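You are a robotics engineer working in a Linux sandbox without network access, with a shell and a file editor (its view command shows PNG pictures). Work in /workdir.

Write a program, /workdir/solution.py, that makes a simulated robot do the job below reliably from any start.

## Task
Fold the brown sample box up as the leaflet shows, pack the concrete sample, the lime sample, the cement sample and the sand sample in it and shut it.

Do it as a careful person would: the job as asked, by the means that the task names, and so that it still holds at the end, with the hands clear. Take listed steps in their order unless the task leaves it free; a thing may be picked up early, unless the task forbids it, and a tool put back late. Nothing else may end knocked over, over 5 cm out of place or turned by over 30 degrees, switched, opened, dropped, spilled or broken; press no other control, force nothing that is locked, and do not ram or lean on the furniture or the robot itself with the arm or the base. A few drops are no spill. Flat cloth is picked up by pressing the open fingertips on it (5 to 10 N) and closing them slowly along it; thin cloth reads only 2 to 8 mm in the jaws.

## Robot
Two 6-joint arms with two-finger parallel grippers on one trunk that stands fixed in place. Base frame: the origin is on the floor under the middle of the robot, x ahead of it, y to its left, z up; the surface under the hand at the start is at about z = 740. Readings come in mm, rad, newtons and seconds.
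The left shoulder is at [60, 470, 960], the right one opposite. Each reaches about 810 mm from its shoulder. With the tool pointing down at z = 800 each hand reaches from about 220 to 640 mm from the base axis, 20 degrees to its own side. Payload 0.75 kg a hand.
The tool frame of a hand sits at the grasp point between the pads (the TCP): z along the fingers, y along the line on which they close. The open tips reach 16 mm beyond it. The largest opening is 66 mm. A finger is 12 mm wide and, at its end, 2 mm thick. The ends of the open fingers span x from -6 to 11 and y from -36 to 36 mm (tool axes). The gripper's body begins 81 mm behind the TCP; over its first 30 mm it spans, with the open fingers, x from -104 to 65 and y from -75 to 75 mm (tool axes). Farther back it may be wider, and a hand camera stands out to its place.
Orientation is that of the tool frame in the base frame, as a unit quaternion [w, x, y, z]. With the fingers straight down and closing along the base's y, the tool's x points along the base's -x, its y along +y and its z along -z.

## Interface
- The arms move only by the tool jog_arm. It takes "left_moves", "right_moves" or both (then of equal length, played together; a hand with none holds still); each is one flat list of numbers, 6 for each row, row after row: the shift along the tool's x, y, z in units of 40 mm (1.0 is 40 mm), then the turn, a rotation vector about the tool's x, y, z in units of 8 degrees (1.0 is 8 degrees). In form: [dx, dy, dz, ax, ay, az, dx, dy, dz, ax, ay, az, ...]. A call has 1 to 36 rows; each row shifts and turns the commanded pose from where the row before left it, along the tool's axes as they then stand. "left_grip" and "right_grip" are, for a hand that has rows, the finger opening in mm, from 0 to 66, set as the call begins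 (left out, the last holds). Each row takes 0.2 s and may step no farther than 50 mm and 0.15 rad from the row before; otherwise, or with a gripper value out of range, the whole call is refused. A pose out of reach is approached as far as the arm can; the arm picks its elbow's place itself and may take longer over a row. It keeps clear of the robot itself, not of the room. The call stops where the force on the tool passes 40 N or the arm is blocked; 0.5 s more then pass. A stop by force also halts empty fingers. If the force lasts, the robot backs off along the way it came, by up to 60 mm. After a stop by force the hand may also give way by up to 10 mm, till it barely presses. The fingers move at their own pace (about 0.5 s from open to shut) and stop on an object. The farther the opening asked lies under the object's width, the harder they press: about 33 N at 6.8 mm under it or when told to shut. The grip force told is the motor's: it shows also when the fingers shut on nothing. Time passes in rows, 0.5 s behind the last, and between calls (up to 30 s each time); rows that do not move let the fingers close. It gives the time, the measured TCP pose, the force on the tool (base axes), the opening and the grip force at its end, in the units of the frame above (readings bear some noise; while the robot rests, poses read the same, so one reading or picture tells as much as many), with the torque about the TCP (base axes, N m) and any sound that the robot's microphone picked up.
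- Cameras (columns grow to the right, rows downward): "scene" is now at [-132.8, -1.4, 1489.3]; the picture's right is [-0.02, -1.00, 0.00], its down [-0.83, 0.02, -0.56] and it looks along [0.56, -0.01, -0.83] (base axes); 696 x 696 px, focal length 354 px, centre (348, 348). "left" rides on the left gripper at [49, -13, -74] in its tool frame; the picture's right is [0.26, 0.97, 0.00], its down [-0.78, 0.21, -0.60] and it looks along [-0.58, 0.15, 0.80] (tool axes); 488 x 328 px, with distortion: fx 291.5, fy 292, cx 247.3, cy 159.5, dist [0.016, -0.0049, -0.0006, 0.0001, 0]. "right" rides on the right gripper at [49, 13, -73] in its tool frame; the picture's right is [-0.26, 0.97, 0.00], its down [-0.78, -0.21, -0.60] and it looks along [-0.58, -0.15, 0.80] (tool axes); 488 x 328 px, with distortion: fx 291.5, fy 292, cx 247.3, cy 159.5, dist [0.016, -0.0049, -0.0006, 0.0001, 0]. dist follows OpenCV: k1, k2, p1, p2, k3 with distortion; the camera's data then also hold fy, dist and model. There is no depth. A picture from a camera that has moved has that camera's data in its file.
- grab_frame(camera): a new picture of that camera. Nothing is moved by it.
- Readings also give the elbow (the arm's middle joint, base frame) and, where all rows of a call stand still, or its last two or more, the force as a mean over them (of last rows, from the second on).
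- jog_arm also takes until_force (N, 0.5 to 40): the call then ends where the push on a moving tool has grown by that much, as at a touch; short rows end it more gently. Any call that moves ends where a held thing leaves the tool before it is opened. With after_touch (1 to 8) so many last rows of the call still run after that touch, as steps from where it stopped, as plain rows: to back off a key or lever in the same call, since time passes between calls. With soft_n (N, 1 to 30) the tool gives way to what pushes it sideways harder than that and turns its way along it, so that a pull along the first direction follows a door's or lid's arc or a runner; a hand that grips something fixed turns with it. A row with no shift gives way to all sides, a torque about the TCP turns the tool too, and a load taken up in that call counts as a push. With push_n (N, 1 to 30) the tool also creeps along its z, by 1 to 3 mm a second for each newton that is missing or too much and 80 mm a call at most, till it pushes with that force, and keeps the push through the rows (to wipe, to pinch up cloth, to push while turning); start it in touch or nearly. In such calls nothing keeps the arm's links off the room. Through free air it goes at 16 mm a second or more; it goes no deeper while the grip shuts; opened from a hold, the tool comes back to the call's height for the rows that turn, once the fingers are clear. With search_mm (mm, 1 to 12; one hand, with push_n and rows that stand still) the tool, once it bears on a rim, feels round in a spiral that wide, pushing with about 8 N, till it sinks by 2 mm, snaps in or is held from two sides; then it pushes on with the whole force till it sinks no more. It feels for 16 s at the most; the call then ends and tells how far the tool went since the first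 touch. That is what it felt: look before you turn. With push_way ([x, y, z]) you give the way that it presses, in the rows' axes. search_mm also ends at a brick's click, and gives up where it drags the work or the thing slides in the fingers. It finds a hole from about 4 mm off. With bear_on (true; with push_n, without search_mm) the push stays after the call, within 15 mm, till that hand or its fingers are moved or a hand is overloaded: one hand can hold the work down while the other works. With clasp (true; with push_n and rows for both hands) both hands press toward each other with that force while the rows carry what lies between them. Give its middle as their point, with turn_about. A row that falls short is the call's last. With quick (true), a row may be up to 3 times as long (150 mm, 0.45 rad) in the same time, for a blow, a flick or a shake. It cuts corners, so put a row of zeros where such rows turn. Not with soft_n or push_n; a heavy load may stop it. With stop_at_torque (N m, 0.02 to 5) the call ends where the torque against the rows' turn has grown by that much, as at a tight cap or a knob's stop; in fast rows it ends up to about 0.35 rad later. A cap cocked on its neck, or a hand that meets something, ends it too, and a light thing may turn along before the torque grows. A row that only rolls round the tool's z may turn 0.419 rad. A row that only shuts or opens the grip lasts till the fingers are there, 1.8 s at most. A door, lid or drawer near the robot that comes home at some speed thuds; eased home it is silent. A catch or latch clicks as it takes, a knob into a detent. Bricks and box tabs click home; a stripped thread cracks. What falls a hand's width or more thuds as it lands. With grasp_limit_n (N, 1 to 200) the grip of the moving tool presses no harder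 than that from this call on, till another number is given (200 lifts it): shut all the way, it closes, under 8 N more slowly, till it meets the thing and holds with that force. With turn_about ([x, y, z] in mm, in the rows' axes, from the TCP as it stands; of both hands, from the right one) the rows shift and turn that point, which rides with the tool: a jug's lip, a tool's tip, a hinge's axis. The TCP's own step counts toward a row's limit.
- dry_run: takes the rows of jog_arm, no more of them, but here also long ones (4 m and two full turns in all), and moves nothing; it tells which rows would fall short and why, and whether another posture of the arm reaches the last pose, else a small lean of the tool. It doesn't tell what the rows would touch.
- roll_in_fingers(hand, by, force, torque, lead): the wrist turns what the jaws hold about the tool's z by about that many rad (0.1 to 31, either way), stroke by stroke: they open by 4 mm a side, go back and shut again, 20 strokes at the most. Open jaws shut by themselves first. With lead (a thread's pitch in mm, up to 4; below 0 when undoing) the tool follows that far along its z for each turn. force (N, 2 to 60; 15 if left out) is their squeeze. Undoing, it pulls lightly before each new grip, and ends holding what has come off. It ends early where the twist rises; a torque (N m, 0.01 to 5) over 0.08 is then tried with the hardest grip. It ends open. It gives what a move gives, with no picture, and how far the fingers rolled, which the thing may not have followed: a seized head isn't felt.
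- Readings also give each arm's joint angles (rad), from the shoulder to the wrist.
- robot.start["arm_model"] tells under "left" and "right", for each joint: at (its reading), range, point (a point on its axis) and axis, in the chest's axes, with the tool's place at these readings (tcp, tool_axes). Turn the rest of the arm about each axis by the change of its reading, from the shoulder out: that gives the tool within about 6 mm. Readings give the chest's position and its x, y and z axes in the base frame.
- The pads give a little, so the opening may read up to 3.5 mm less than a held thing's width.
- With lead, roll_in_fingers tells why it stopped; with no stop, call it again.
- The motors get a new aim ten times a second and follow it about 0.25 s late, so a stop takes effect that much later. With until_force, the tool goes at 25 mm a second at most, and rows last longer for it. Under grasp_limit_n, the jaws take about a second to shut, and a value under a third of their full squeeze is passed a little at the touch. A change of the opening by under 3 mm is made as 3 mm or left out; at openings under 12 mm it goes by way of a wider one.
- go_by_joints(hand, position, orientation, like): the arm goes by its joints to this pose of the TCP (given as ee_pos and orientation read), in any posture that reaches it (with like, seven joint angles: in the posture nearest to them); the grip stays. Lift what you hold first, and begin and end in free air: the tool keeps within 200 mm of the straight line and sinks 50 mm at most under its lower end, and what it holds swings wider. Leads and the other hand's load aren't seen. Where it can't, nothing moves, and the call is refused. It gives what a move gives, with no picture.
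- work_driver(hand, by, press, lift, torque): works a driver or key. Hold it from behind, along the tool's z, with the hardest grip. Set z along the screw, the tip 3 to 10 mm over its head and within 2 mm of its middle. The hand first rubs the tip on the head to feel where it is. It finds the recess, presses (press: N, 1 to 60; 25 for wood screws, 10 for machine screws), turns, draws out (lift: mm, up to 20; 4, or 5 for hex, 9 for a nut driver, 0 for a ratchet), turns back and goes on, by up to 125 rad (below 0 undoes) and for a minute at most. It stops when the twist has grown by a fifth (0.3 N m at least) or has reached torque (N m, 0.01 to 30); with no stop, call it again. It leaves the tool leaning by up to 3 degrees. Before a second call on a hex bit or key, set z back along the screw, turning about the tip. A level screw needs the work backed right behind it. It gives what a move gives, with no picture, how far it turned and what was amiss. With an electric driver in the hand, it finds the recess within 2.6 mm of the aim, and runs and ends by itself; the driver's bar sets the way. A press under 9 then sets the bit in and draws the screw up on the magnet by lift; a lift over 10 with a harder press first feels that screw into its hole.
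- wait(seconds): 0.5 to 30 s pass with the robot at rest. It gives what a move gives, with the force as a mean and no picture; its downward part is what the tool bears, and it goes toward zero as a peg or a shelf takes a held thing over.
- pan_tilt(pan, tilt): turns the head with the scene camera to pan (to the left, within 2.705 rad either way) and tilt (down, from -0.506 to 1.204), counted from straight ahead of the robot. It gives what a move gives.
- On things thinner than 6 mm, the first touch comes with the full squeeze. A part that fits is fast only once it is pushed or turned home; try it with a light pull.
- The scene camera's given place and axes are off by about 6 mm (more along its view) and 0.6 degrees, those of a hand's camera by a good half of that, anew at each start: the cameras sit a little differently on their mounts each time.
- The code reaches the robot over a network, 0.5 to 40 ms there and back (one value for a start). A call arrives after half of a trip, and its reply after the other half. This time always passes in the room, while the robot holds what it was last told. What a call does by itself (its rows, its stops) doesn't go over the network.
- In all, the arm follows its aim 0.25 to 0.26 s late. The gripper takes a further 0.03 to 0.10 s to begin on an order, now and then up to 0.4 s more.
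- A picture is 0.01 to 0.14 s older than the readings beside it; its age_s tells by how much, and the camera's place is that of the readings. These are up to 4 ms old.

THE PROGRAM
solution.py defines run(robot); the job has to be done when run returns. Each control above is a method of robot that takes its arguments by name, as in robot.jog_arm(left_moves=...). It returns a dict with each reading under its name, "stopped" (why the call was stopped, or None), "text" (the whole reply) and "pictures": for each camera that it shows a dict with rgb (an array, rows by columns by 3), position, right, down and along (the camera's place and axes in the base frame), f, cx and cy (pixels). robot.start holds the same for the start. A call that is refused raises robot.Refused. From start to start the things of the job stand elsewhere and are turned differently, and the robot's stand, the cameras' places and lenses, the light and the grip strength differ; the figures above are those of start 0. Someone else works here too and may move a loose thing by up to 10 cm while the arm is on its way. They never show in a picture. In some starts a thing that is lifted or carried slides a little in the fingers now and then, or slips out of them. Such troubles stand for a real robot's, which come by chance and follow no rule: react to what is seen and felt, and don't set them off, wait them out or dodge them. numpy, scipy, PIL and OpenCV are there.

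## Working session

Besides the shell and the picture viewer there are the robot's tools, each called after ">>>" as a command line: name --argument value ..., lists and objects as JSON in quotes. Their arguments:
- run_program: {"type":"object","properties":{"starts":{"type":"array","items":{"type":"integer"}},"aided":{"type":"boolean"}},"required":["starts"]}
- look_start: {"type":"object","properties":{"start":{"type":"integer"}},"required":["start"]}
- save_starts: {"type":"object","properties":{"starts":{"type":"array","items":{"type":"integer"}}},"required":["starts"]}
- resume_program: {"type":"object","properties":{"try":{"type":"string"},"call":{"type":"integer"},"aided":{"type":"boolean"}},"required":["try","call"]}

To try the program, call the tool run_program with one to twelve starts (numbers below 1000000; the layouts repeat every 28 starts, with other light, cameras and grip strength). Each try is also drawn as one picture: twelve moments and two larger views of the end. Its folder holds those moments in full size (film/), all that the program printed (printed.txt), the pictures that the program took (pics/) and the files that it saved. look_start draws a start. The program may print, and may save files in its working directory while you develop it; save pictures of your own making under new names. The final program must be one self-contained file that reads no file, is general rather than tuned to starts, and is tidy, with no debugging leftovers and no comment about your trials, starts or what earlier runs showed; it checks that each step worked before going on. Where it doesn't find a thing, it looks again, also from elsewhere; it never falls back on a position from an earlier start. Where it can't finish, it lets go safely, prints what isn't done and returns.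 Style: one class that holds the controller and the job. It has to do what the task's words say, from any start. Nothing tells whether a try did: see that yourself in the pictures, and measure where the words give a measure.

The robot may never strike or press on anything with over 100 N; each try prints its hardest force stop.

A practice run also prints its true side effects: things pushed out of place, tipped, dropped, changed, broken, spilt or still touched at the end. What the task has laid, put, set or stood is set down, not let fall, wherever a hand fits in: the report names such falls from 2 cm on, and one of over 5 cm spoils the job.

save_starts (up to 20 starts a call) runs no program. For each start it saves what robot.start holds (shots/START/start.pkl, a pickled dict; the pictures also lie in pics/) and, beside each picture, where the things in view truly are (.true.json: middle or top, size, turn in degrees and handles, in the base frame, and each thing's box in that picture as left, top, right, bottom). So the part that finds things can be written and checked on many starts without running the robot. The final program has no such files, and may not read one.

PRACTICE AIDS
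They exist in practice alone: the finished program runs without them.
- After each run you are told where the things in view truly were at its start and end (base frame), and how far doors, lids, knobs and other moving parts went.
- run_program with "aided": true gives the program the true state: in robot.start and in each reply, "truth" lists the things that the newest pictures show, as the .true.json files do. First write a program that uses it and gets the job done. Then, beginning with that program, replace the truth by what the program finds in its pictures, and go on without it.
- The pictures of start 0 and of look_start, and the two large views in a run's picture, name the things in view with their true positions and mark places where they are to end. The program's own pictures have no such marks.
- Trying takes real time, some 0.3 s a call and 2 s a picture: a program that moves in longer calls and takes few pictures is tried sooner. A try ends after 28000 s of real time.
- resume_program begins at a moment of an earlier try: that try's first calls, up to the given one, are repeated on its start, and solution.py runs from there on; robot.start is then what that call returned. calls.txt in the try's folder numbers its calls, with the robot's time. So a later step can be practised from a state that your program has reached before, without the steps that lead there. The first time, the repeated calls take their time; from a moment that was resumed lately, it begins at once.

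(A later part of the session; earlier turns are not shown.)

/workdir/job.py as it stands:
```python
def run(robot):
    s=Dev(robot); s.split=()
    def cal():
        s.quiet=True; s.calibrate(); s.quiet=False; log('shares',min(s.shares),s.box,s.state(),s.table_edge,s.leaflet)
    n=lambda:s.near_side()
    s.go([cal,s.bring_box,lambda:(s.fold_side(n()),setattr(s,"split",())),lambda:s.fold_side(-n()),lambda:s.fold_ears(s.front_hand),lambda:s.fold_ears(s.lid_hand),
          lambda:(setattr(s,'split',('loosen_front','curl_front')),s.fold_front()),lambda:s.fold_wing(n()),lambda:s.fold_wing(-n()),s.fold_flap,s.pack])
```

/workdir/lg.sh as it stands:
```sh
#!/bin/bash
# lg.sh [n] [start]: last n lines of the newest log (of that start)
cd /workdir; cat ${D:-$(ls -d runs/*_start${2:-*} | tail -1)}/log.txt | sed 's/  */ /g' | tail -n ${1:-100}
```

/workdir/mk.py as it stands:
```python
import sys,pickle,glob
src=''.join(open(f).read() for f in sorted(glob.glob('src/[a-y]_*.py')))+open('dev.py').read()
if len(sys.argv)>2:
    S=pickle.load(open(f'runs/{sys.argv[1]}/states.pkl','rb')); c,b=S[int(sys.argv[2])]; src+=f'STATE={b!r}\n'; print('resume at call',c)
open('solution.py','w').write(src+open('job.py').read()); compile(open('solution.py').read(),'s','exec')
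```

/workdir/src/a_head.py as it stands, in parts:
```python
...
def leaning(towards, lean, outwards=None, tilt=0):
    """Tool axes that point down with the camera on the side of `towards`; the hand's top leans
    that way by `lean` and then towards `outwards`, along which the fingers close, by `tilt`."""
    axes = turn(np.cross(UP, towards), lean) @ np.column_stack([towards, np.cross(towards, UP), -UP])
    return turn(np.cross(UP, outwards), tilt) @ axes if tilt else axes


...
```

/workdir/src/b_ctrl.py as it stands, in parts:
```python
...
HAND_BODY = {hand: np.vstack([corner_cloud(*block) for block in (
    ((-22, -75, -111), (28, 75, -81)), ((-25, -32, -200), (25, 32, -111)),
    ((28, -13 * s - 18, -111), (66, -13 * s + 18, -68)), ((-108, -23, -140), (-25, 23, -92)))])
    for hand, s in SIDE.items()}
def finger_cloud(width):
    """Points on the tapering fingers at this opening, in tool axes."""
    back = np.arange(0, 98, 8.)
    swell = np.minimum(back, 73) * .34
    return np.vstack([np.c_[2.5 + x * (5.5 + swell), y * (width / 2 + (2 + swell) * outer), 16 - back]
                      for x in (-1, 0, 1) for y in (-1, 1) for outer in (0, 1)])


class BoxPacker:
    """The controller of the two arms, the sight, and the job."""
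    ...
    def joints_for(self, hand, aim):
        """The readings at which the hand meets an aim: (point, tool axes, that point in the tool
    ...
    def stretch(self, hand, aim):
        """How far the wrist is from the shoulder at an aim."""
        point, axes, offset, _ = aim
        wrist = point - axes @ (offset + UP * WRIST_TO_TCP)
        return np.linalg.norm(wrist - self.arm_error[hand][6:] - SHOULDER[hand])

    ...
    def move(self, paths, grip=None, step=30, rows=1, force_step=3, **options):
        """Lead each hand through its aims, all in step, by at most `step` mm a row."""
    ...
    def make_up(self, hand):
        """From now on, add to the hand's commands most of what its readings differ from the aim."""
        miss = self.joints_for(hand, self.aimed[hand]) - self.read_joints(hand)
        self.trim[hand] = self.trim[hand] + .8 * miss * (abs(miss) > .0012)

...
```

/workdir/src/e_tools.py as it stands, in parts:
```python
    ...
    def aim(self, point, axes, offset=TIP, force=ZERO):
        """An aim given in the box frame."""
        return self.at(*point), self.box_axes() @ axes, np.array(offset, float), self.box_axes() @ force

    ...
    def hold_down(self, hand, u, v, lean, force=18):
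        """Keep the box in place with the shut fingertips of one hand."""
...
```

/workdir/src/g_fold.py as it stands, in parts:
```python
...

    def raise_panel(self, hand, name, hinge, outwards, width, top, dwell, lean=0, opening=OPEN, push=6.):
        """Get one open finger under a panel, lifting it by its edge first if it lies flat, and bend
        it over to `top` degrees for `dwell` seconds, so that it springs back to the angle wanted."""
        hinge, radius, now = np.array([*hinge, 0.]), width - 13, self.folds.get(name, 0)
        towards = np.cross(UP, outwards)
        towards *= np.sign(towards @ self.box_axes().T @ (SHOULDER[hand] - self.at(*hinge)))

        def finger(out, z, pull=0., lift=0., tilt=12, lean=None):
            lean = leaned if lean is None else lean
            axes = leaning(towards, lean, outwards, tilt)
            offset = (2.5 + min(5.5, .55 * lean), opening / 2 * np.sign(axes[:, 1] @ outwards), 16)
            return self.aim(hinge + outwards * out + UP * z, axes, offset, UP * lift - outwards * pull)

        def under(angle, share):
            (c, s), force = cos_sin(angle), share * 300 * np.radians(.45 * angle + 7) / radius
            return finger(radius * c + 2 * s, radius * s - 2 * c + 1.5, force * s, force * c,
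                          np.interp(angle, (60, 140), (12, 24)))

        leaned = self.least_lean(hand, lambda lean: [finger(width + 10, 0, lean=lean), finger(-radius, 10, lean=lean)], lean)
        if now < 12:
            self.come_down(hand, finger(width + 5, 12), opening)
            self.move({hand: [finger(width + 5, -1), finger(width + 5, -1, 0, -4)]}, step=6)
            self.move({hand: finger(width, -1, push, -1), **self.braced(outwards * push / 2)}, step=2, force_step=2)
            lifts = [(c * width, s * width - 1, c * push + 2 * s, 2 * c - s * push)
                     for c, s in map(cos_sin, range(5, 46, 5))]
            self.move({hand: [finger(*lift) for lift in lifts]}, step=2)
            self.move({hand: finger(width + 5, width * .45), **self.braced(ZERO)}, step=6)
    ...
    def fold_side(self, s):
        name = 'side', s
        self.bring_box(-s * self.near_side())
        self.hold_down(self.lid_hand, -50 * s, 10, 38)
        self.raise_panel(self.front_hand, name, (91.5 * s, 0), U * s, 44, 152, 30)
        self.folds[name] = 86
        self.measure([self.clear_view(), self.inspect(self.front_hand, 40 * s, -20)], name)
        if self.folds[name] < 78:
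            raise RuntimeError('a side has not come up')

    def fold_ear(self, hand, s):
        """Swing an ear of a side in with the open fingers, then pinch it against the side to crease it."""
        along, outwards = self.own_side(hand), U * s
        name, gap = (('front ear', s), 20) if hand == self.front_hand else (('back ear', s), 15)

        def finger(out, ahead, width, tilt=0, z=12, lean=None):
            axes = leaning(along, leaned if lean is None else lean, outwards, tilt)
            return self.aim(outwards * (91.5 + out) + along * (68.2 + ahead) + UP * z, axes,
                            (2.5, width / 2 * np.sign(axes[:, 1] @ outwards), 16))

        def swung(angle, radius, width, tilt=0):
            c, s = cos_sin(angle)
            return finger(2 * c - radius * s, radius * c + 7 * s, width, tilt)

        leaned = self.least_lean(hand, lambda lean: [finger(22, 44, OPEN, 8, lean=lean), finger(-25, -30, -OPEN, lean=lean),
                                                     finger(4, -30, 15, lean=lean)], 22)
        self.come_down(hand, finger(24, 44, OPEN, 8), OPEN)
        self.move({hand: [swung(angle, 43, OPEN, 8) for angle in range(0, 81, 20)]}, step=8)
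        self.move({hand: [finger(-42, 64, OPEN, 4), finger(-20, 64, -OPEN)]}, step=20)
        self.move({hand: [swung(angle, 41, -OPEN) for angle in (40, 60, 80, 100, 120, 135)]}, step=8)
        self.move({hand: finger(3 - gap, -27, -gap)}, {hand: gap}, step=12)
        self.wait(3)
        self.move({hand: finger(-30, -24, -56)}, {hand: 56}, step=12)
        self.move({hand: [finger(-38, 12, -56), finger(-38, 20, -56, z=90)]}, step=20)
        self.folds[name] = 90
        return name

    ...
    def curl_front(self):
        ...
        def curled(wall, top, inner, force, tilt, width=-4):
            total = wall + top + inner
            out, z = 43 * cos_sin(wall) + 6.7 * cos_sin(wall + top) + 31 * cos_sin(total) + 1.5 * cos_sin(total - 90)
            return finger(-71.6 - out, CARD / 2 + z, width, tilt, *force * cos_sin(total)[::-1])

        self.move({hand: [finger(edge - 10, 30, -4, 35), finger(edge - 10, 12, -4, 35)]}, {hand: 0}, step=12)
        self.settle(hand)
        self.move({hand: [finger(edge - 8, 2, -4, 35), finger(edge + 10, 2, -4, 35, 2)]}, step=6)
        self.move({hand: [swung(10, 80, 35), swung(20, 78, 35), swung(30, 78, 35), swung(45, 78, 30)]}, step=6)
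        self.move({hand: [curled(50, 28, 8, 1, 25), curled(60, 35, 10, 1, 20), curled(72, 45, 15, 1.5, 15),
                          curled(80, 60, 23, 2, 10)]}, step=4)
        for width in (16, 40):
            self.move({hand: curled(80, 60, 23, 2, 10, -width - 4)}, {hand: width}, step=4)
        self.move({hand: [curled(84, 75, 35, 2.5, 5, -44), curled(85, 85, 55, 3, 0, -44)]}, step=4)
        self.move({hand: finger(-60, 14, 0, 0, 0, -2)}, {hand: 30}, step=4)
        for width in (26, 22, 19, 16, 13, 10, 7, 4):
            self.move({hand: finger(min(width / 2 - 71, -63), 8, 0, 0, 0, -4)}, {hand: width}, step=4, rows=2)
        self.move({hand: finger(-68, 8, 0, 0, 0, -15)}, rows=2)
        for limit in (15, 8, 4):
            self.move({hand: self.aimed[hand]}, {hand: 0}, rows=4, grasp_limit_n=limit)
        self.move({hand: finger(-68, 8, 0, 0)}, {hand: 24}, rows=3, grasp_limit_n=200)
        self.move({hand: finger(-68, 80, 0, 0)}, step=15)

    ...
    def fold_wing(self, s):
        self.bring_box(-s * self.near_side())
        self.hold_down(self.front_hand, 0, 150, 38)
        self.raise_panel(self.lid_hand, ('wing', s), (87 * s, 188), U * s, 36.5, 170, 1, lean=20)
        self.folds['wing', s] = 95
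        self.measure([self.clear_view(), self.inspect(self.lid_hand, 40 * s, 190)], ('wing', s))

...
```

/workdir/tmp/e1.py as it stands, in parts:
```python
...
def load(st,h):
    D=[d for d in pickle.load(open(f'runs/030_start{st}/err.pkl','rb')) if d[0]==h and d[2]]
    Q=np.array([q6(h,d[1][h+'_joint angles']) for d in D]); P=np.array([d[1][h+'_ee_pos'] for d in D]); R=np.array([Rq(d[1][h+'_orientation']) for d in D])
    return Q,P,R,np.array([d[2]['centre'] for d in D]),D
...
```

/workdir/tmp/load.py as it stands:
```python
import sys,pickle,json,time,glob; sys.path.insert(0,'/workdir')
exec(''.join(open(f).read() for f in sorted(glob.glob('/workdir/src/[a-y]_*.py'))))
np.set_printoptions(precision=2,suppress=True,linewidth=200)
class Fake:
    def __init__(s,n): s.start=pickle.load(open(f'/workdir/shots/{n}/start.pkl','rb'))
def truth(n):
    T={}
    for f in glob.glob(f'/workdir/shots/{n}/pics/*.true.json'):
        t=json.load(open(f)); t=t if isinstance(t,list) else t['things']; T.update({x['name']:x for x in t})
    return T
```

>>> resume_program --try "033_start17" --call 122 --aided true

```text
start 17: the program ran to its end; ended at 682 s after 235 calls; force stops 1, the hardest at 40 N; side effects: parcel lid is still touched; picture: runs/037_start17/film.png
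truly, at the start (base frame, mm): brown sample box middle [391.0, 48.0, 741.0], turned 176.0 degrees; concrete sample middle [378.0, -331.0, 754.0], turned 176.0 degrees; brown sample box inside top [391.0, 46.0, 743.0], turned 176.0 degrees; lime sample middle [557.0, 234.0, 756.0], turned 34.0 degrees; cement sample middle [508.0, -288.0, 756.0], turned -67.0 degrees; sand sample middle [570.0, 377.0, 756.0], turned -175.0 degrees; brown sample box lid middle [377.0, -133.0, 741.0], turned to 0.0 degrees (shut 90.0, open 0.0); brown sample box lid flap middle [371.0, -216.0, 741.0], turned to 0.0 degrees (shut 90.0, open 0.0); brown sample box wall top middle [400.0, 166.0, 741.0], turned to -0.0 degrees (shut 90.0, open 0.0); brown sample box inner wall middle [402.0, 190.0, 741.0], turned to 0.0 degrees (shut 90.0, open 0.0); brown sample box front wall middle [398.0, 141.0, 741.0], turned to -0.0 degrees (shut 90.0, open 0.0); brown sample box left lid wing middle [480.0, -143.0, 741.0], turned to 0.0 degrees (shut 90.0, open 0.0); brown sample box right front ear middle [285.0, 152.0, 741.0], turned to -0.0 degrees (shut 90.0, open 0.0); brown sample box right lid wing middle [274.0, -128.0, 741.0], turned to 0.0 degrees (shut 90.0, open 0.0); brown sample box back wall middle [384.0, -45.0, 741.0], turned to -0.0 degrees (shut 90.0, open 0.0); brown sample box left front ear middle [511.0, 135.0, 741.0], turned to -0.0 degrees (shut 90.0, open 0.0)
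truly, at the end (base frame, mm): brown sample box middle [397.0, 57.0, 742.0], turned 178.0 degrees; concrete sample middle [378.0, -331.0, 754.0], turned 176.0 degrees; brown sample box inside top [397.0, 55.0, 743.0], turned 178.0 degrees; lime sample middle [485.0, 423.0, 756.0], turned 64.0 degrees; cement sample middle [508.0, -288.0, 756.0], turned -67.0 degrees; sand sample middle [570.0, 377.0, 756.0], turned -175.0 degrees; brown sample box right lid wing middle [288.0, -124.0, 741.0], turned to 0.0 degrees (shut 90.0, open 0.0); brown sample box lid middle [391.0, -124.0, 741.0], turned to 0.1 degrees (shut 90.0, open 0.0); brown sample box back wall middle [394.0, -37.0, 741.0], turned to -0.1 degrees (shut 90.0, open 0.0); brown sample box right back ear middle [286.0, -28.0, 761.0], turned to -36.5 degrees (shut 90.0, open 0.0); brown sample box left back ear middle [462.0, -13.0, 763.0], turned to 90.7 degrees (shut 90.0, open 0.0); brown sample box left lid wing middle [494.0, -131.0, 742.0], turned to 0.2 degrees (shut 90.0, open 0.0); brown sample box lid flap middle [389.0, -208.0, 742.0], turned to 0.1 degrees (shut 90.0, open 0.0); brown sample box right side middle [304.0, 60.0, 763.0], turned to 84.5 degrees (shut 90.0, open 0.0); brown sample box left side middle [489.0, 54.0, 763.0], turned to 90.0 degrees (shut 90.0, open 0.0); brown sample box inner wall middle [399.0, 121.0, 763.0], turned to 87.0 degrees (shut 90.0, open 0.0)
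truly, parts that move: brown sample box lid turns from 90 (shut) to 0 (open) degrees: 0 at the start, -0.4 to 0.3 on the way, 0.1 at the end; brown sample box lid flap turns from 90 (shut) to 0 (open) degrees: 0 at the start, 0 to 0.1 on the way, 0.1 at the end; brown sample box wall top turns from 90 (shut) to 0 (open) degrees: -0 at the start, -0 to 95.2 on the way, 92.1 at the end; brown sample box inner wall turns from 90 (shut) to 0 (open) degrees: 0 at the start, -1.4 to 109.2 on the way, 87 at the end; brown sample box front wall turns from 90 (shut) to 0 (open) degrees: -0 at the start, -0.1 to 89.9 on the way, 89.2 at the end; brown sample box left lid wing turns from 90 (shut) to 0 (open) degrees: 0 at the start, 0 to 0.2 on the way, 0.2 at the end; brown sample box right front ear turns from 90 (shut) to 0 (open) degrees: -0 at the start, -73.6 to -0 on the way, -61.8 at the end; brown sample box right lid wing turns from 90 (shut) to 0 (open) degrees: 0 at the start, 0 to 0.2 on the way, 0 at the end
```

```bash
cd /workdir && ./lg.sh 300 | awk '/stage 6/{f=1} f||/track \[.scene., |wait30|w1[0-9] |w2[0-9] /' | cut -c1-150
```

```text
wait30 S+=159 FE+=-74 BE+=-74 
track ['scene', 'left'] 0.96 [405.5 57.1 176.7] ('side', 1)=103 
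wait30 box(397,58,179.0,t0) S-=149 BE-=-37 FE-=-37 
track ['scene', 'left'] 0.92 [403.6 60.9 178.7] ('side', -1)=90 
[451] fold_ear l(75,-40,12)e(0,2,0)w20 
[472] fold_ear l(-73,-43,8)e(1,-2,-4)w20 box(398,60,178.0,t0) FE-=151 S-=89 
track ['scene', 'left'] 0.94 [404.7 61.6 178.8] ('front ear', 1)=90 ('front ear', -1)=87 
track ['scene', 'left'] 0.95 [404.6 61.6 178.7] ('side', 1)=102 ('side', -1)=85 
[519] fold_ear r(80,39,11)e(1,-2,-1)w15 
[540] fold_ear r(-80,41,13)e(-1,0,1)w15 BE-=159 S-=85 
track ['scene', 'right'] 0.96 [405.1 61.5 178.7] ('back ear', 1)=90 ('back ear', -1)=92 
track ['scene', 'right'] 0.96 [405. 61.5 178.7] ('side', 1)=95 ('side', -1)=85 
=== stage 6 after call 266
track ['scene'] 0.95 [405. 61.1 178.7] 
[572] hold_down r(-1,57,2)e(-1,2,0)w0F(-1,-3,22) 
track ['scene'] 0.95 [404.9 61.2 178.7] 
[580] loosen_front l(-1,-169,0)e(-1,-2,1) 
[580] loosen_front l(-2,-169,0)e(-2,-1,1)F(3,-2,9) 
[582] loosen_front l(2,-162,-1)e(2,1,0)F(6,-17,3) r(-2,58,3)e(-2,3,0)w0F(2,7,24) 
[583] loosen_front l(1,-161,1)e(1,0,-4)F(0,-14,-6) box(399,59,178.0,t0) 
[584] loosen_front l(0,-161,8)e(0,0,-3)F(-1,-14,-6) iw=2 wt=3 fw=3 
[585] loosen_front l(-1,-159,14)e(-1,0,-2)F(2,-15,-4) box(400,59,178.0,t0) iw=6 wt=6 
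[586] loosen_front l(0,-157,21)e(0,0,-1)F(1,-14,-2) iw=10 wt=10 fw=4 
[587] loosen_front l(0,-155,26)e(0,1,0)F(2,-15,-2) iw=13 wt=14 
[588] loosen_front l(0,-151,33)e(0,3,1)F(0,-12,-1) iw=14 wt=20 fw=6 
[590] loosen_front l(-1,-141,42)e(-1,10,5)F(-2,-8,0) wt=39 fw=3 
[591] loosen_front l(15,-119,45)e(15,29,3)F(1,0,-4) fw=1 wt=17 iw=-1 
[592] loosen_front l(13,-119,48)e(13,26,2)F(1,0,-5) 
[593] loosen_front l(13,-117,51)e(13,25,1)F(0,-1,-5) 
[594] loosen_front l(-1,-155,74)e(-1,-2,-1) r(-2,59,2)e(-2,4,-1)w0F(0,0,25) 
[595] loosen_front l(-1,-179,61)e(-1,-1,1) r(-2,59,2)e(-2,4,-1)w0F(0,-1,24) 
track ['scene'] 0.93 [405.5 60.2 178.5] 
[597] curl_front l(-3,-173,33)e(-3,0,3)w0 
[598] curl_front l(-2,-172,15)e(-2,1,3)w0 
[600] curl_front l(-1,-171,2)e(-1,0,0)w0 
[601] curl_front l(0,-157,1)e(0,-4,-1)w0F(9,-11,6) box(400,58,178.0,t0) wt=14 
[602] curl_front l(-1,-154,12)e(-1,-3,-2)w0F(0,-1,-5) iw=2 wt=21 fw=3 
[603] curl_front l(-1,-147,26)e(-1,-2,0)w0F(1,-2,-5) iw=5 wt=29 fw=7 
[604] curl_front l(-1,-140,39)e(-1,-1,0)w0F(1,-1,-6) iw=6 wt=32 fw=14 
[606] curl_front l(-1,-128,53)e(-1,-1,-2)w0F(0,-2,-7) box(400,58,178.0,t1) iw=8 bw=1 wt=36 fw=23 
[608] curl_front l(0,-105,70)e(0,-1,-2)w0F(0,-1,-5) box(400,58,178.0,t0) wt=35 fw=44 
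[609] curl_front l(0,-86,77)e(0,0,1)w0F(6,-6,2) fw=59 
[611] curl_front l(0,-62,73)e(0,0,1)w0F(6,-7,2) fw=80 FE-=88 
[613] curl_front l(0,-44,60)e(0,1,1)w0F(4,-5,5) iw=11 wt=59 fw=86 FE-=91 S+=93 
[614] curl_front l(0,-41,60)e(0,4,2)w16F(-8,5,2) wt=63 fw=84 S+=89 
[615] curl_front l(1,-41,61)e(1,4,2)w41F(-7,5,2) iw=10 wt=65 fw=83 FE-=88 S+=84 S-=84 
[616] curl_front l(1,-40,41)e(1,0,1)w40F(7,-4,7) wt=94 iw=12 fw=79 S-=90 
[618] curl_front l(1,-43,28)e(1,3,3)w41F(7,0,7) wt=72 iw=62 fw=83 FE+=-48 
[619] curl_front l(0,-59,14)e(0,1,0)w31F(4,-3,5) fw=87 wt=85 FE-=89 
[620] curl_front l(0,-62,7)e(0,1,-1)w26F(-2,4,6) box(401,58,178.0,t0) iw=63 fw=88 wt=95 FE+=-59 
[621] curl_front l(1,-61,7)e(1,2,-1)w23F(2,0,7) 
[623] curl_front l(1,-62,7)e(1,1,-1)w21F(1,0,8) iw=72 wt=90 
[624] curl_front l(1,-62,7)e(1,1,-1)w20F(3,-2,9) iw=78 wt=86 
[625] curl_front l(1,-63,7)e(1,2,-1)w19F(-7,7,7) iw=82 wt=83 
[626] curl_front l(1,-65,7)e(1,1,-1)w16F(-8,7,1) iw=94 wt=75 
[626] curl_front l(1,-65,7)e(1,3,-1)w14F(-7,6,1) iw=98 wt=73 
[628] curl_front l(1,-68,7)e(1,1,-1)w8F(-2,2,0) fw=90 iw=109 wt=71 FE+=-65 
[629] curl_front l(1,-68,7)e(1,0,-1)w8F(5,-3,10) wt=72 
[631] curl_front l(1,-68,6)e(1,0,-2)w8F(4,-3,10) iw=108 
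[632] curl_front l(0,-68,7)e(0,0,-1)w8F(4,-3,11) 
[633] curl_front l(0,-68,7)e(0,0,-1)w8F(4,-2,10) 
[635] curl_front l(4,-68,2)e(4,0,-6)w24 iw=105 wt=74 
[636] curl_front l(3,-66,76)e(3,2,-4)w24 
[639] lift_off r(-2,62,26)e(1,3,-1)w0 box(399,54,178.0,t0) bw=0 
travel FE+=-62 
track ['scene'] 0.98 [402.7 55.8 178.7] 
[650] click_front l(0,-67,49)e(0,-1,2)w41 
[651] click_front l(1,-67,46)e(1,-1,0)w40F(0,0,10) wt=81 iw=98 heard: click, click
[652] click_front l(0,-67,46)e(0,-1,0)w40F(1,0,15) 
[653] click_front l(0,-67,46)e(0,-1,0)w40F(-3,3,17) wt=84 iw=95 
[654] click_front l(1,-67,45)e(1,-1,-1)w40F(-4,4,29) wt=91 iw=88 
[655] click_front l(1,-67,45)e(1,-1,-1)w40F(-1,2,32) wt=92 
[658] click_front l(1,-67,87)e(1,-1,-3)w41 box(398,55,178.0,t0) iw=87 
=== stage 7 after call 342
track ['scene'] 0.97 [400.1 57. 179.1] 
[672] hold_down l(0,148,2)e(0,-2,-1)w0F(-5,9,24) 
track ['scene'] 0.97 [402.4 56.7 178.6] 
come_down box(398,56,178.0,t0) 
[680] raise_panel r(129,191,0)e(1,3,1)F(4,9,23) 
[682] raise_panel r(93,187,25)e(0,0,0) l(3,144,20)e(0,0,0)w0 box(397,57,178.0,t0) stopped in row 4 (right hand): the force on the tool passed its limi
ost recent call last):
 File "solution.py", line 1365, in move
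 try: super().move(paths, *a, **k)
 ~~~~~~~~~~~~^^^^^^^^^^^^^^^^
 File "solution.py", line 355, in move
 self.jog(poses, options)
 ~~~~~~~~^^^^^^^^^^^^^^^^
 File "solution.py", line 376, in jog
 raise RuntimeError(self.reading['stopped'])
RuntimeError: stopped in row 4 (right hand): the force on the tool passed its limit at 40 N (the readings are from after the stop); the commanded pose
```

```bash
cd /workdir && ./lg.sh 300 | awk '/stage 4/{exit} /lead|wait30|raise/' | cut -c1-150;  ./lg.sh 300 | grep -E "fold_ear" | head -14| cut -c1-150
```

```text
[274] raise_panel l(141,0,0)e(0,0,1)F(0,-2,13) 
[275] raise_panel l(134,-1,0)e(-1,-1,1)F(15,-4,4) r(-54,16,1)e(-3,6,-1)w0F(-7,-5,18) box(401,62,177.0,t0) 
[279] raise_panel l(123,-1,28)e(0,-1,-2)F(12,0,0) box(402,62,177.0,t0) S+=41 
[280] raise_panel l(140,-1,20)e(0,-1,0) r(-54,16,2)e(-4,6,-1)w0F(-1,-3,22) S+=17 
[284] raise_panel l(120,1,20)e(5,1,-2)F(4,2,-7) S+=42 
[284] lead l(106,1,30)e(-3,1,2)F(3,1,-6) S+=67 
[285] lead l(95,1,33)e(-6,1,2)F(1,7,-2) S+=82 
[286] lead l(91,-3,32)e(-3,-3,0)F(-1,9,-2) S+=90 
[287] lead l(81,-2,35)e(-4,-2,3)F(7,-2,0) S+=107 
[288] lead l(73,-3,30)e(-5,-3,1)F(2,2,5) S+=123 
[289] lead l(67,-4,25)e(-4,-4,0)F(1,3,8) S+=135 FE+=-1 BE+=-1 
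[290] lead l(65,-4,21)e(-1,-4,3)F(10,-14,20) S+=143 FE+=-15 BE+=-15 
[291] lead l(64,-4,19)e(-1,-4,1)F(3,-6,21) S+=147 FE+=-28 BE+=-28 
[291] lead l(62,-4,17)e(-3,-4,-1)F(2,-7,20) box(402,61,177.0,t0) S+=151 FE+=-43 BE+=-43 
wait30 S+=159 FE+=-74 BE+=-74 
[325] raise_panel l(127,-2,87)e(-3,-2,-3) S+=95 BE+=-42 FE+=-42 
[359] raise_panel l(-143,-2,-1)e(-2,-2,0)F(6,-1,8) 
[360] raise_panel l(-133,-4,-1)e(3,-4,0)F(-20,3,-1) r(47,11,2)e(-3,1,-1)w0F(8,2,24) 
[365] raise_panel l(-120,-5,31)e(3,-5,1)F(-20,6,0) box(399,56,177.0,t0) S-=46 
[366] raise_panel l(-140,-2,22)e(0,-2,2) r(48,10,2)e(-2,0,-1)w0F(1,1,23) S-=18 
[369] raise_panel l(-114,-3,20)e(1,-3,-2)F(-9,3,-6) S-=53 
[370] lead l(-109,-3,25)e(0,-3,-2)F(-15,5,-7) S-=62 
[371] lead l(-99,-3,29)e(2,-3,-2)F(-15,4,-7) S-=75 
[372] lead l(-93,-2,30)e(1,-2,-2)F(-15,3,-5) S-=87 
[373] lead l(-83,-2,30)e(2,-2,-2)F(-15,1,-4) S-=106 
[374] lead l(-71,4,30)e(6,4,0)F(0,-2,2) S-=126 
[375] lead l(-66,7,27)e(5,7,2)F(5,-5,6) S-=134 
[376] lead l(-67,7,22)e(-2,7,4)F(-9,7,12) S-=138 BE-=-6 FE-=-6 
[376] lead l(-66,5,21)e(-1,5,3)F(-8,8,9) S-=140 BE-=-12 FE-=-12 
[377] lead l(-66,3,21)e(-1,3,3)F(-8,8,10) box(398,57,178.0,t0) S-=142 BE-=-16 FE-=-16 
wait30 box(397,58,179.0,t0) S-=149 BE-=-37 FE-=-37 
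[411] raise_panel l(-131,-3,81)e(-1,-3,-9) S-=89 BE-=-18 FE-=-18 
[444] fold_ear l(50,-79,13)e(1,3,1) FE+=-42 
[446] fold_ear l(70,-130,14)e(-2,2,2) 
[450] fold_ear l(60,-43,13)e(-1,1,1) FE+=-38 
[451] fold_ear l(75,-40,12)e(0,2,0)w20 
[456] fold_ear l(63,-43,10)e(1,1,-2)w56 
[458] fold_ear l(56,-86,90)e(2,3,0)w56 FE+=-36 
[466] fold_ear l(-51,-84,13)e(-2,-2,1) FE-=77 
[468] fold_ear l(-71,-130,14)e(0,2,2) FE-=36 
[471] fold_ear l(-63,-46,13)e(-2,-2,1) FE-=135 S-=86 
[472] fold_ear l(-73,-43,8)e(1,-2,-4)w20 box(398,60,178.0,t0) FE-=151 S-=89 
[477] fold_ear l(-60,-43,13)e(1,1,1)w56 FE-=134 S-=83 
[479] fold_ear l(-53,-87,89)e(0,1,-1)w56 FE-=86 
[513] fold_ear r(50,81,13)e(0,-2,1) 
[515] fold_ear r(72,131,12)e(0,-1,0) 
```

```bash
cd /workdir && cat > tmp/wing.py <<'E'
exec(open('/workdir/tmp/load.py').read())
from scipy.spatial import cKDTree
b=BoxPacker(Fake(0)); b.box=np.array([400.,-65,0]); b.front_hand,b.lid_hand='right','left'
def cloud(h,a,w): return a[0]+(np.vstack([HAND_BODY[h],finger_cloud(w)])-a[2])@a[1].T
for s in(-1,1):
  for hu,hv,hl in((0,150,38),(-45*s,170,44),(-45*s,185,44),(-60*s,185,44)):
    H=b.aim((hu,hv,3),leaning(-V,hl),(8,0,16)); C=cloud('right',H,0)
    o=f'{s} hold{hu,hv,hl} st{b.stretch("right",H):.0f} | '
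    for lean in(0,10,20):
        d=[];q4=[]
        for out,z,t in((42,0,12),(0,25,16),(-23,6,24)):
            ax=leaning(V,lean,U*s,t); a=b.aim((s*(87+out),188,z),ax,(2.5,33*np.sign(ax[:,1]@U*s),16))
            d.append(cKDTree(C).query(cloud('left',a,66))[0].min()); q4.append(b.joints_for('left',a)[4])
        o+=f'lean{lean} d{np.round(d).astype(int)} q4 {min(q4):.2f} | '
    print(o)
E
python3 tmp/wing.py
```

```text
-1 hold(0, 150, 38) st549 | lean0 d[22  3  2] q4 0.60 | lean10 d[29  8 10] q4 0.35 | lean20 d[45 21 29] q4 0.09 | 
-1 hold(45, 170, 44) st581 | lean0 d[41 32 28] q4 0.60 | lean10 d[53 34 32] q4 0.35 | lean20 d[65 40 40] q4 0.09 | 
-1 hold(45, 185, 44) st592 | lean0 d[30 26 20] q4 0.60 | lean10 d[40 33 29] q4 0.35 | lean20 d[52 35 33] q4 0.09 | 
-1 hold(60, 185, 44) st602 | lean0 d[43 26 23] q4 0.60 | lean10 d[51 36 35] q4 0.35 | lean20 d[60 45 45] q4 0.09 | 
1 hold(0, 150, 38) st549 | lean0 d[22  3  2] q4 1.50 | lean10 d[29  8 10] q4 1.32 | lean20 d[45 21 29] q4 1.16 | 
1 hold(-45, 170, 44) st525 | lean0 d[41 32 28] q4 1.50 | lean10 d[53 34 32] q4 1.32 | lean20 d[65 40 40] q4 1.16 | 
1 hold(-45, 185, 44) st538 | lean0 d[30 26 20] q4 1.50 | lean10 d[40 33 29] q4 1.32 | lean20 d[52 35 33] q4 1.16 | 
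1 hold(-60, 185, 44) st529 | lean0 d[43 26 23] q4 1.50 | lean10 d[51 36 35] q4 1.32 | lean20 d[60 45 45] q4 1.16 | 
```

```bash
cd /workdir && python3 - <<'E'
s=open('src/g_fold.py').read()
s=s.replace("44, 152, 30)","44, 144, 30)").replace("(('front ear', s), 20)","(('front ear', s), 22)")
s=s.replace("self.folds[name] = 86\n","self.folds[name] = 83\n")
s=s.replace("self.hold_down(self.front_hand, 0, 150, 38)","self.hold_down(self.front_hand, -35 * s, 166, 44)").replace("36.5, 170, 1, lean=20)","36.5, 170, 1)")
s=s.replace("top, dwell, lean=0, opening","top, dwell, opening").replace("finger(-radius, 10, lean=lean)], lean)","finger(-radius, 10, lean=lean)])")
open('src/g_fold.py','w').write(s)
E
python3 mk.py && N=1 python3 mock.py 0 1 13 17 2>&1 | cut -c1-300; python3 mk.py 033_start17 2
```

```text
0 t=750 {} === stage 11 after call 433
1 t=821 {'1travel room': 0, '4fold_ear room': 2, '5settle room': 5, '5fold_ear room': 0, '10travel room': 0} === stage 11 after call 466
13 t=777 {'2come_down hands': 8, '2raise_panel hands': 2, '2lead hands': 2, '2travel hands': 4, '7come_down hands': 2, '7settle hands': 5, '7raise_panel hands': 1, '7lead hands': 1, '7travel hands': 3} === stage 11 after call 431
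17 t=710 {} === stage 11 after call 395
resume at call 122
```

>>> resume_program --try "033_start17" --call 122 --aided true

```text
start 17: the program ran to its end; ended at 642 s after 214 calls; force stops 1, the hardest at 40 N; side effects: parcel is still touched; parcel inner is still touched; picture: runs/038_start17/film.png
truly, at the start (base frame, mm): brown sample box middle [391.0, 48.0, 741.0], turned 176.0 degrees; concrete sample middle [378.0, -331.0, 754.0], turned 176.0 degrees; brown sample box inside top [391.0, 46.0, 743.0], turned 176.0 degrees; lime sample middle [557.0, 234.0, 756.0], turned 34.0 degrees; cement sample middle [508.0, -288.0, 756.0], turned -67.0 degrees; sand sample middle [570.0, 377.0, 756.0], turned -175.0 degrees; brown sample box lid middle [377.0, -133.0, 741.0], turned to 0.0 degrees (shut 90.0, open 0.0); brown sample box lid flap middle [371.0, -216.0, 741.0], turned to 0.0 degrees (shut 90.0, open 0.0); brown sample box wall top middle [400.0, 166.0, 741.0], turned to -0.0 degrees (shut 90.0, open 0.0); brown sample box inner wall middle [402.0, 190.0, 741.0], turned to 0.0 degrees (shut 90.0, open 0.0); brown sample box front wall middle [398.0, 141.0, 741.0], turned to -0.0 degrees (shut 90.0, open 0.0); brown sample box left lid wing middle [480.0, -143.0, 741.0], turned to 0.0 degrees (shut 90.0, open 0.0); brown sample box right front ear middle [285.0, 152.0, 741.0], turned to -0.0 degrees (shut 90.0, open 0.0); brown sample box right lid wing middle [274.0, -128.0, 741.0], turned to 0.0 degrees (shut 90.0, open 0.0); brown sample box back wall middle [384.0, -45.0, 741.0], turned to -0.0 degrees (shut 90.0, open 0.0); brown sample box left front ear middle [511.0, 135.0, 741.0], turned to -0.0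 degrees (shut 90.0, open 0.0)
truly, at the end (base frame, mm): brown sample box middle [400.0, 54.0, 741.0], turned 179.0 degrees; concrete sample middle [378.0, -331.0, 754.0], turned 176.0 degrees; brown sample box inside top [400.0, 53.0, 743.0], turned 179.0 degrees; lime sample middle [485.0, 423.0, 756.0], turned 64.0 degrees; cement sample middle [515.0, -323.0, 756.0], turned -64.0 degrees; sand sample middle [570.0, 377.0, 756.0], turned -175.0 degrees; brown sample box inner wall middle [401.0, 115.0, 791.0], turned to 4.2 degrees (shut 90.0, open 0.0); brown sample box wall top middle [402.0, 138.0, 783.0], turned to 88.9 degrees (shut 90.0, open 0.0); brown sample box back wall middle [397.0, -39.0, 742.0], turned to 0.2 degrees (shut 90.0, open 0.0); brown sample box front wall middle [402.0, 134.0, 762.0], turned to 69.1 degrees (shut 90.0, open 0.0); brown sample box left back ear middle [467.0, -15.0, 765.0], turned to 91.4 degrees (shut 90.0, open 0.0); brown sample box right back ear middle [330.0, -11.0, 764.0], turned to 91.8 degrees (shut 90.0, open 0.0); brown sample box left front ear middle [468.0, 122.0, 765.0], turned to 87.0 degrees (shut 90.0, open 0.0); brown sample box right front ear middle [336.0, 126.0, 764.0], turned to 87.1 degrees (shut 90.0, open 0.0); brown sample box left side middle [493.0, 52.0, 763.0], turned to 84.8 degrees (shut 90.0, open 0.0); brown sample box right side middle [307.0, 57.0, 763.0], turned to 86.8 degrees (shut 90.0, open 0.0)
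truly, parts that move: brown sample box lid turns from 90 (shut) to 0 (open) degrees: 0 at the start, -0.2 to 0.3 on the way, -0.2 at the end; brown sample box lid flap turns from 90 (shut) to 0 (open) degrees: 0 at the start, 0 to 0.1 on the way, 0.1 at the end; brown sample box wall top turns from 90 (shut) to 0 (open) degrees: -0 at the start, -0 to 97.9 on the way, 88.9 at the end; brown sample box inner wall turns from 90 (shut) to 0 (open) degrees: 0 at the start, -0.4 to 17.4 on the way, 4.2 at the end; brown sample box front wall turns from 90 (shut) to 0 (open) degrees: -0 at the start, -0.1 to 73.3 on the way, 69.1 at the end; brown sample box left lid wing turns from 90 (shut) to 0 (open) degrees: 0 at the start, 0 to 0.1 on the way, 0.1 at the end; brown sample box right front ear turns from 90 (shut) to 0 (open) degrees: -0 at the start, -22.7 to 151.9 on the way, 87.1 at the end; brown sample box right lid wing turns from 90 (shut) to 0 (open) degrees: 0 at the start, 0 to 0.1 on the way, 0.1 at the end
```

```bash
cd /workdir && ./lg.sh 400 | awk '/stage 7/{f=1} f||/track \[.scene., |wait30|fold_ear.*w[12][0-9] |click|w4[01]|stage/' | cut -c1-150
```

```text
=== stage 2 after call 123
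wait30 box(403,60,176.0,t0) S+=144 FE+=-23 BE+=-23 
track ['scene', 'left'] 0.98 [406.3 56.2 176.3] ('side', 1)=87 
=== stage 3 after call 157
wait30 box(396,58,179.0,t0) S-=140 BE-=-12 FE-=-12 
track ['scene', 'left'] 1.00 [400.5 56.8 179.1] ('side', -1)=87 
=== stage 4 after call 214
[477] fold_ear l(73,-41,13)e(1,1,1)w22 FE+=152 S+=82 
[497] fold_ear l(-73,-43,11)e(-1,-2,-1)w20 FE-=151 S-=87 
track ['scene', 'left'] 0.99 [402.2 58.6 179. ] ('front ear', 1)=90 ('front ear', -1)=87 
track ['scene', 'left'] 1.06 [402.3 58.5 179. ] ('side', 1)=82 ('side', -1)=81 
=== stage 5 after call 251
[543] fold_ear r(80,42,9)e(0,1,-3)w15 BE+=161 S+=82 
[564] fold_ear r(-81,41,10)e(-1,0,-2)w14 BE-=162 S-=85 
track ['scene', 'right'] 1.00 [404.5 56.7 178.8] ('back ear', 1)=90 ('back ear', -1)=93 
track ['scene', 'right'] 1.03 [404.7 56.6 178.8] ('side', 1)=82 ('side', -1)=87 
=== stage 6 after call 288
[638] curl_front l(0,-43,60)e(0,2,1)w40F(-8,5,0) wt=80 fw=70 FE+=86 
[640] curl_front l(0,-39,47)e(0,0,6)w40F(10,-6,15) iw=8 wt=98 fw=69 FE-=88 FE+=90 S-=90 S+=90 
[641] curl_front l(-1,-39,44)e(-1,7,20)w41F(15,-9,26) iw=17 wt=93 
```

```bash
cd /workdir && ./lg.sh 400 | awk '/stage 6/{f=1} f' | cut -c1-150 | head -40; sed -n 87,117p lib2.py
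```

```text
=== stage 6 after call 288
track ['scene'] 1.00 [404.7 56.7 178.8] 
[596] hold_down r(-2,55,2)e(-2,0,-1)w0F(1,-2,24) 
track ['scene'] 0.99 [404.6 56.7 178.9] 
[603] loosen_front l(0,-169,0)e(0,-1,1) 
[604] loosen_front l(0,-169,-1)e(0,-1,0)F(2,-3,14) 
[605] loosen_front l(1,-162,0)e(1,1,1)F(11,-21,13) r(-3,55,3)e(-3,0,0)w0F(0,5,22) 
[606] loosen_front l(1,-162,1)e(1,-1,-4)F(1,-16,-4) box(399,55,179.0,t0) 
[607] loosen_front l(1,-162,3)e(1,-2,-7)F(2,-16,-6) fw=2 
[608] loosen_front l(1,-161,10)e(1,-2,-6)F(2,-14,-4) iw=4 wt=4 
[609] loosen_front l(1,-160,16)e(1,-2,-5)F(1,-15,-4) iw=8 wt=8 
[610] loosen_front l(1,-157,22)e(1,-1,-5)F(2,-15,-2) iw=12 wt=12 fw=4 
[612] loosen_front l(1,-154,28)e(1,0,-4)F(2,-14,-1) iw=15 wt=17 
[613] loosen_front l(0,-142,39)e(0,9,2)F(-1,-9,1) wt=42 fw=-0 
[614] loosen_front l(0,-135,44)e(0,13,2)F(-2,-6,-2) wt=51 fw=1 
[615] loosen_front l(0,-132,47)e(0,13,1)F(-2,-6,-3) wt=53 fw=4 
[616] loosen_front l(0,-129,51)e(0,12,0)F(-4,-3,-4) iw=13 fw=7 
[617] loosen_front l(0,-154,71)e(0,-1,-4) r(-3,55,3)e(-3,0,0)w0F(3,2,25) iw=-0 wt=25 fw=-0 
[618] loosen_front l(0,-178,56)e(0,-1,-4) r(-3,55,3)e(-3,0,0)w0F(2,1,24) 
track ['scene'] 0.96 [405.2 56. 178.8] 
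[620] curl_front l(0,-173,27)e(0,0,-3)w0 
[621] curl_front l(-2,-174,11)e(-2,-1,-1)w0 
[623] curl_front l(-1,-170,4)e(-1,0,2)w0 
[624] curl_front l(0,-154,4)e(0,-1,2)w0F(8,-9,6) wt=23 
[625] curl_front l(0,-151,13)e(0,-1,-1)w0F(0,-1,-6) iw=1 wt=28 fw=3 
[626] curl_front l(0,-145,26)e(0,0,-1)w0F(0,-1,-6) iw=3 wt=34 fw=8 
[628] curl_front l(0,-139,38)e(0,1,-1)w0F(-1,-1,-6) iw=5 wt=39 fw=12 
[629] curl_front l(0,-127,54)e(0,-1,-1)w0F(1,-2,-7) iw=7 wt=45 fw=20 
[631] curl_front l(0,-105,70)e(0,-1,-1)w0F(-1,-2,-6) wt=47 fw=38 
[633] curl_front l(0,-87,77)e(0,-1,1)w0F(5,-6,2) iw=8 wt=50 fw=50 
[634] curl_front l(-1,-61,75)e(-1,1,3)w0F(5,-6,2) iw=10 wt=54 fw=67 FE-=85 S-=83 
[636] curl_front l(-1,-45,60)e(-1,-1,1)w0F(5,-5,4) wt=77 fw=72 FE+=88 
[637] curl_front l(-1,-43,59)e(-1,2,1)w16F(-8,6,0) fw=73 FE-=86 S+=82 
[638] curl_front l(0,-43,60)e(0,2,1)w40F(-8,5,0) wt=80 fw=70 FE+=86 
[640] curl_front l(0,-39,47)e(0,0,6)w40F(10,-6,15) iw=8 wt=98 fw=69 FE-=88 FE+=90 S-=90 S+=90 
[641] curl_front l(-1,-39,44)e(-1,7,20)w41F(15,-9,26) iw=17 wt=93 
[642] curl_front l(-5,-61,61)e(0,0,0)w38 box(400,54,179.0,t0) iw=4 wt=89 FE-=87 FE+=87 S-=85 S+=87 stopped in row 3 (left hand): the force on the tool
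most recent call last):
 File "solution.py", line 1365, in move
 try: super().move(paths, *a, **k)
    def front(s,h):
        n=-V; t=-U*np.sign(s.Rb[0,0])
        def T(v,z,w,a,fv=0,fz=0):
            R=lean(t,0,n,a); return s.W((0,v,z),R,(2.5,w/2*np.sign(R[:,1]@n),16),V*fv+UP*fz)
        e=-162.7; push=7
        s.mv(**{h:[s.rise(h),T(e-9,110,66,15),T(e-9,15,66,15)],h+'_grip':66},step=40,tag='front')
        s.mv(**{h:[T(e-8,-2,66,15),T(e-8,-2,66,15,0,-3)]},step=8,tag='table')
        s.mv(**{h:[T(e,-2,66,15,3,-3),T(e,-2,66,15,push,-3)]},**s.holdF(n*push/2),step=4,tag='edge')
        L=[]
        for g in (1,4,7,10,13,16,19,22):
            d=sum(l*np.array(cs(g*k)) for l,k in((43,1),(6.7,2),(41.4,3))); co,si=cs(2*g); p=push-g*.06
            L.append(T(-71.6-d[0],d[1]-1,66,15,p*co+.7*si,-p*si+.7*co))
        s.mv(**{h:L},step=12,tag='lift',df=9)
        s.mv(**{h:[T(e+10,55,66,15),T(e-5,30,66,15),T(e-5,0,66,15),T(e+3,0,66,15,1)]},**s.holdF(0*n),step=6,tag='under')
        assert sum(s.T[k]['now'] for k in('front wall','wall top','inner wall'))>8
        A=lambda g,r,f:T(-71.6-r*cs(g)[0],r*cs(g)[1],40,20,f*cs(g)[1],f*cs(g)[0])
        s.mv(**{h:[A(10,82,.5),A(25,77,.7),A(40,75,1)],h+'_grip':40},step=6,tag='a40')
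        s.mv(**{h:[A(55,73,1),A(70,72,1)]},step=6,tag='a70')
        s.mv(**{h:[A(85,71,1),A(100,70,1)]},step=6,tag='a100')
        s.mv(**{h:[A(110,68,1.5),A(120,60,2)]},step=6,tag='a120')
        s.mv(**{h:[A(105,72,0),A(80,74,0),A(60,78,0),T(-125,64,-34,20)],h+'_grip':34},step=12,tag='swap')
        s.mv(**{h:[T(-105,64,-34,20),T(-85,69,-34,20,1),T(-65,70,-34,15,1)]},step=6,tag='push')
        s.mv(**{h:[T(-50,64,-34,10,1,-1),T(-44,52,-34,5,0,-2)]},step=6,tag='over')
        s.mv(**{h:[T(-44,40,-34,3,0,-3)]},step=4,tag='down')
        s.mv(**{h:[T(-45,28,-34,3,0,-3)]},step=4,tag='down')
        s.mv(**{h:[T(-48,16,-34,0,0,-3)]},step=4,tag='down')
        s.mv(**{h:[T(-68.2,14,0,0,0,-1)],h+'_grip':22},step=4,tag='sq')
        s.mv(**{h:[T(-68.2,14,0,0,0,-1)],h+'_grip':0},n=4,tag='sq')
        s.wait(2)
        s.mv(**{h:[T(-68.2,14,0,0)],h+'_grip':40},n=3,tag='open')
        s.mv(**{h:[T(-68.2,100,0,0)]},tag='up')
```

```bash
cd /workdir && python3 - <<'E'
s=open('src/g_fold.py').read()
a=s.index("        for width in (16, 40):"); b=s.index("        self.move({hand: finger(-68, 8, 0, 0, 0, -15)}, rows=2)")
s=s[:a]+'''        for width in (14, 28, 44, 62):
            self.move({hand: curled(80, 60, 23, 2, 10, -width - 4)}, {hand: width}, step=8)
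        self.move({hand: curled(80, 60, 23, 2, 40, -66)}, step=4)
        for outer, inner in (((-79, 24), (-41, 56)), ((-73, 21), (-37, 47)), ((-73, 17), (-37, 39)),
                             ((-73, 13), (-39, 30)), ((-73, 10), (-44, 21)), ((-73, 8), (-50, 12))):
            across = np.subtract(inner, outer)
            self.make_up(hand)
            self.move({hand: finger(*np.add(inner, outer) / 2, 0, np.degrees(np.arctan2(*across[::-1])), 2, -3)},
                      {hand: np.hypot(*across)}, step=4, rows=2)
        self.trim[hand] = np.zeros(6)
        for width in (19, 16, 13, 10, 7, 4):
            self.move({hand: finger(width / 2 - 71, 8, 0, 0, 0, -4)}, {hand: width}, step=4, rows=2)
'''+s[b:]
open('src/g_fold.py','w').write(s)
E
python3 mk.py 038_start17 6
```

```text
resume at call 288
```

>>> resume_program --try "038_start17" --call 288 --aided true

```text
start 17: the program ran to its end; ended at 645 s after 51 calls; force stops 0; side effects: parcel is still touched; parcel front is still touched; parcel inner is still touched; picture: runs/039_start17/film.png
truly, at the start (base frame, mm): brown sample box middle [391.0, 48.0, 741.0], turned 176.0 degrees; concrete sample middle [378.0, -331.0, 754.0], turned 176.0 degrees; brown sample box inside top [391.0, 46.0, 743.0], turned 176.0 degrees; lime sample middle [557.0, 234.0, 756.0], turned 34.0 degrees; cement sample middle [508.0, -288.0, 756.0], turned -67.0 degrees; sand sample middle [570.0, 377.0, 756.0], turned -175.0 degrees; brown sample box lid middle [377.0, -133.0, 741.0], turned to 0.0 degrees (shut 90.0, open 0.0); brown sample box lid flap middle [371.0, -216.0, 741.0], turned to 0.0 degrees (shut 90.0, open 0.0); brown sample box wall top middle [400.0, 166.0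, 741.0], turned to -0.0 degrees (shut 90.0, open 0.0); brown sample box inner wall middle [402.0, 190.0, 741.0], turned to 0.0 degrees (shut 90.0, open 0.0); brown sample box front wall middle [398.0, 141.0, 741.0], turned to -0.0 degrees (shut 90.0, open 0.0); brown sample box left lid wing middle [480.0, -143.0, 741.0], turned to 0.0 degrees (shut 90.0, open 0.0); brown sample box right front ear middle [285.0, 152.0, 741.0], turned to -0.0 degrees (shut 90.0, open 0.0); brown sample box right lid wing middle [274.0, -128.0, 741.0], turned to 0.0 degrees (shut 90.0, open 0.0); brown sample box back wall middle [384.0, -45.0, 741.0], turned to -0.0 degrees (shut 90.0, open 0.0); brown sample box left front ear middle [511.0, 135.0, 741.0], turned to -0.0 degrees (shut 90.0, open 0.0)
truly, at the end (base frame, mm): brown sample box middle [400.0, 54.0, 741.0], turned 178.0 degrees; concrete sample middle [378.0, -331.0, 754.0], turned 176.0 degrees; brown sample box inside top [400.0, 52.0, 743.0], turned 178.0 degrees; lime sample middle [485.0, 423.0, 756.0], turned 64.0 degrees; cement sample middle [515.0, -323.0, 756.0], turned -67.0 degrees; sand sample middle [570.0, 377.0, 756.0], turned -175.0 degrees; brown sample box wall top middle [402.0, 122.0, 787.0], turned to 48.6 degrees (shut 90.0, open 0.0); brown sample box inner wall middle [401.0, 99.0, 785.0], turned to 51.6 degrees (shut 90.0, open 0.0); brown sample box back wall middle [397.0, -39.0, 742.0], turned to 0.3 degrees (shut 90.0, open 0.0); brown sample box left back ear middle [467.0, -16.0, 766.0], turned to 90.9 degrees (shut 90.0, open 0.0); brown sample box right back ear middle [328.0, -11.0, 766.0], turned to 91.9 degrees (shut 90.0, open 0.0); brown sample box left side middle [494.0,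 51.0, 763.0], turned to 83.2 degrees (shut 90.0, open 0.0); brown sample box right side middle [306.0, 57.0, 763.0], turned to 83.0 degrees (shut 90.0, open 0.0); brown sample box lid middle [394.0, -127.0, 742.0], turned to -0.4 degrees (shut 90.0, open 0.0); brown sample box right lid wing middle [291.0, -126.0, 742.0], turned to 0.1 degrees (shut 90.0, open 0.0); brown sample box lid flap middle [391.0, -211.0, 742.0], turned to 0.1 degrees (shut 90.0, open 0.0)
truly, parts that move: brown sample box lid turns from 90 (shut) to 0 (open) degrees: 0 at the start, -0.4 to 0.3 on the way, -0.4 at the end; brown sample box lid flap turns from 90 (shut) to 0 (open) degrees: 0 at the start, 0 to 0.1 on the way, 0.1 at the end; brown sample box wall top turns from 90 (shut) to 0 (open) degrees: -0 at the start, -0 to 56.8 on the way, 48.6 at the end; brown sample box inner wall turns from 90 (shut) to 0 (open) degrees: 0 at the start, -1.4 to 51.6 on the way, 51.6 at the end; brown sample box front wall turns from 90 (shut) to 0 (open) degrees: -0 at the start, -0.1 to 92 on the way, 91.4 at the end; brown sample box left lid wing turns from 90 (shut) to 0 (open) degrees: 0 at the start, 0 to 0.1 on the way, 0.1 at the end; brown sample box right front ear turns from 90 (shut) to 0 (open) degrees: -0 at the start, -22.7 to 151.9 on the way, 99.5 at the end; brown sample box right lid wing turns from 90 (shut) to 0 (open) degrees: 0 at the start, 0 to 0.1 on the way, 0.1 at the end
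```

```bash
cd /workdir && ./lg.sh 400 | awk '/w1[34]F/{f=1} f' | cut -c1-150
```

```text
[636] curl_front l(-2,-45,60)e(-2,-1,2)w14F(-6,5,3) wt=50 FE-=97 
[637] curl_front l(-1,-45,60)e(-1,0,1)w28F(-7,5,3) wt=51 FE+=99 
[638] curl_front l(0,-46,60)e(0,-1,1)w44F(-7,5,3) FE-=99 
[640] curl_front l(1,-44,60)e(1,0,1)w62F(-5,5,2) S-=82 
[641] curl_front l(1,-46,60)e(1,-1,1)w62F(-1,-1,7) iw=8 
[642] curl_front l(2,-66,36)e(2,-6,-4)w50F(10,-15,12) box(400,54,178.0,t0) wt=57 iw=15 FE-=103 FE+=101 
[643] curl_front l(-3,-53,36)e(-3,2,2)w45F(6,-9,10) iw=31 FE-=102 S-=83 S+=82 
[644] curl_front l(-5,-62,46)e(0,0,0)w42 wt=49 iw=52 FE-=100 FE+=100 stopped in row 2 (left hand): the held thing left the tool; the commanded pose is
Traceback (most recent call last):
 File "solution.py", line 1371, in move
 try: super().move(paths, *a, **k)
 ~~~~~~~~~~~~^^^^^^^^^^^^^^^^
 File "solution.py", line 355, in move
 self.jog(poses, options)
 ~~~~~~~~^^^^^^^^^^^^^^^^
 File "solution.py", line 376, in jog
 raise RuntimeError(self.reading['stopped'])
RuntimeError: stopped in row 2 (left hand): the held thing left the tool; the commanded pose is now the measured one
```

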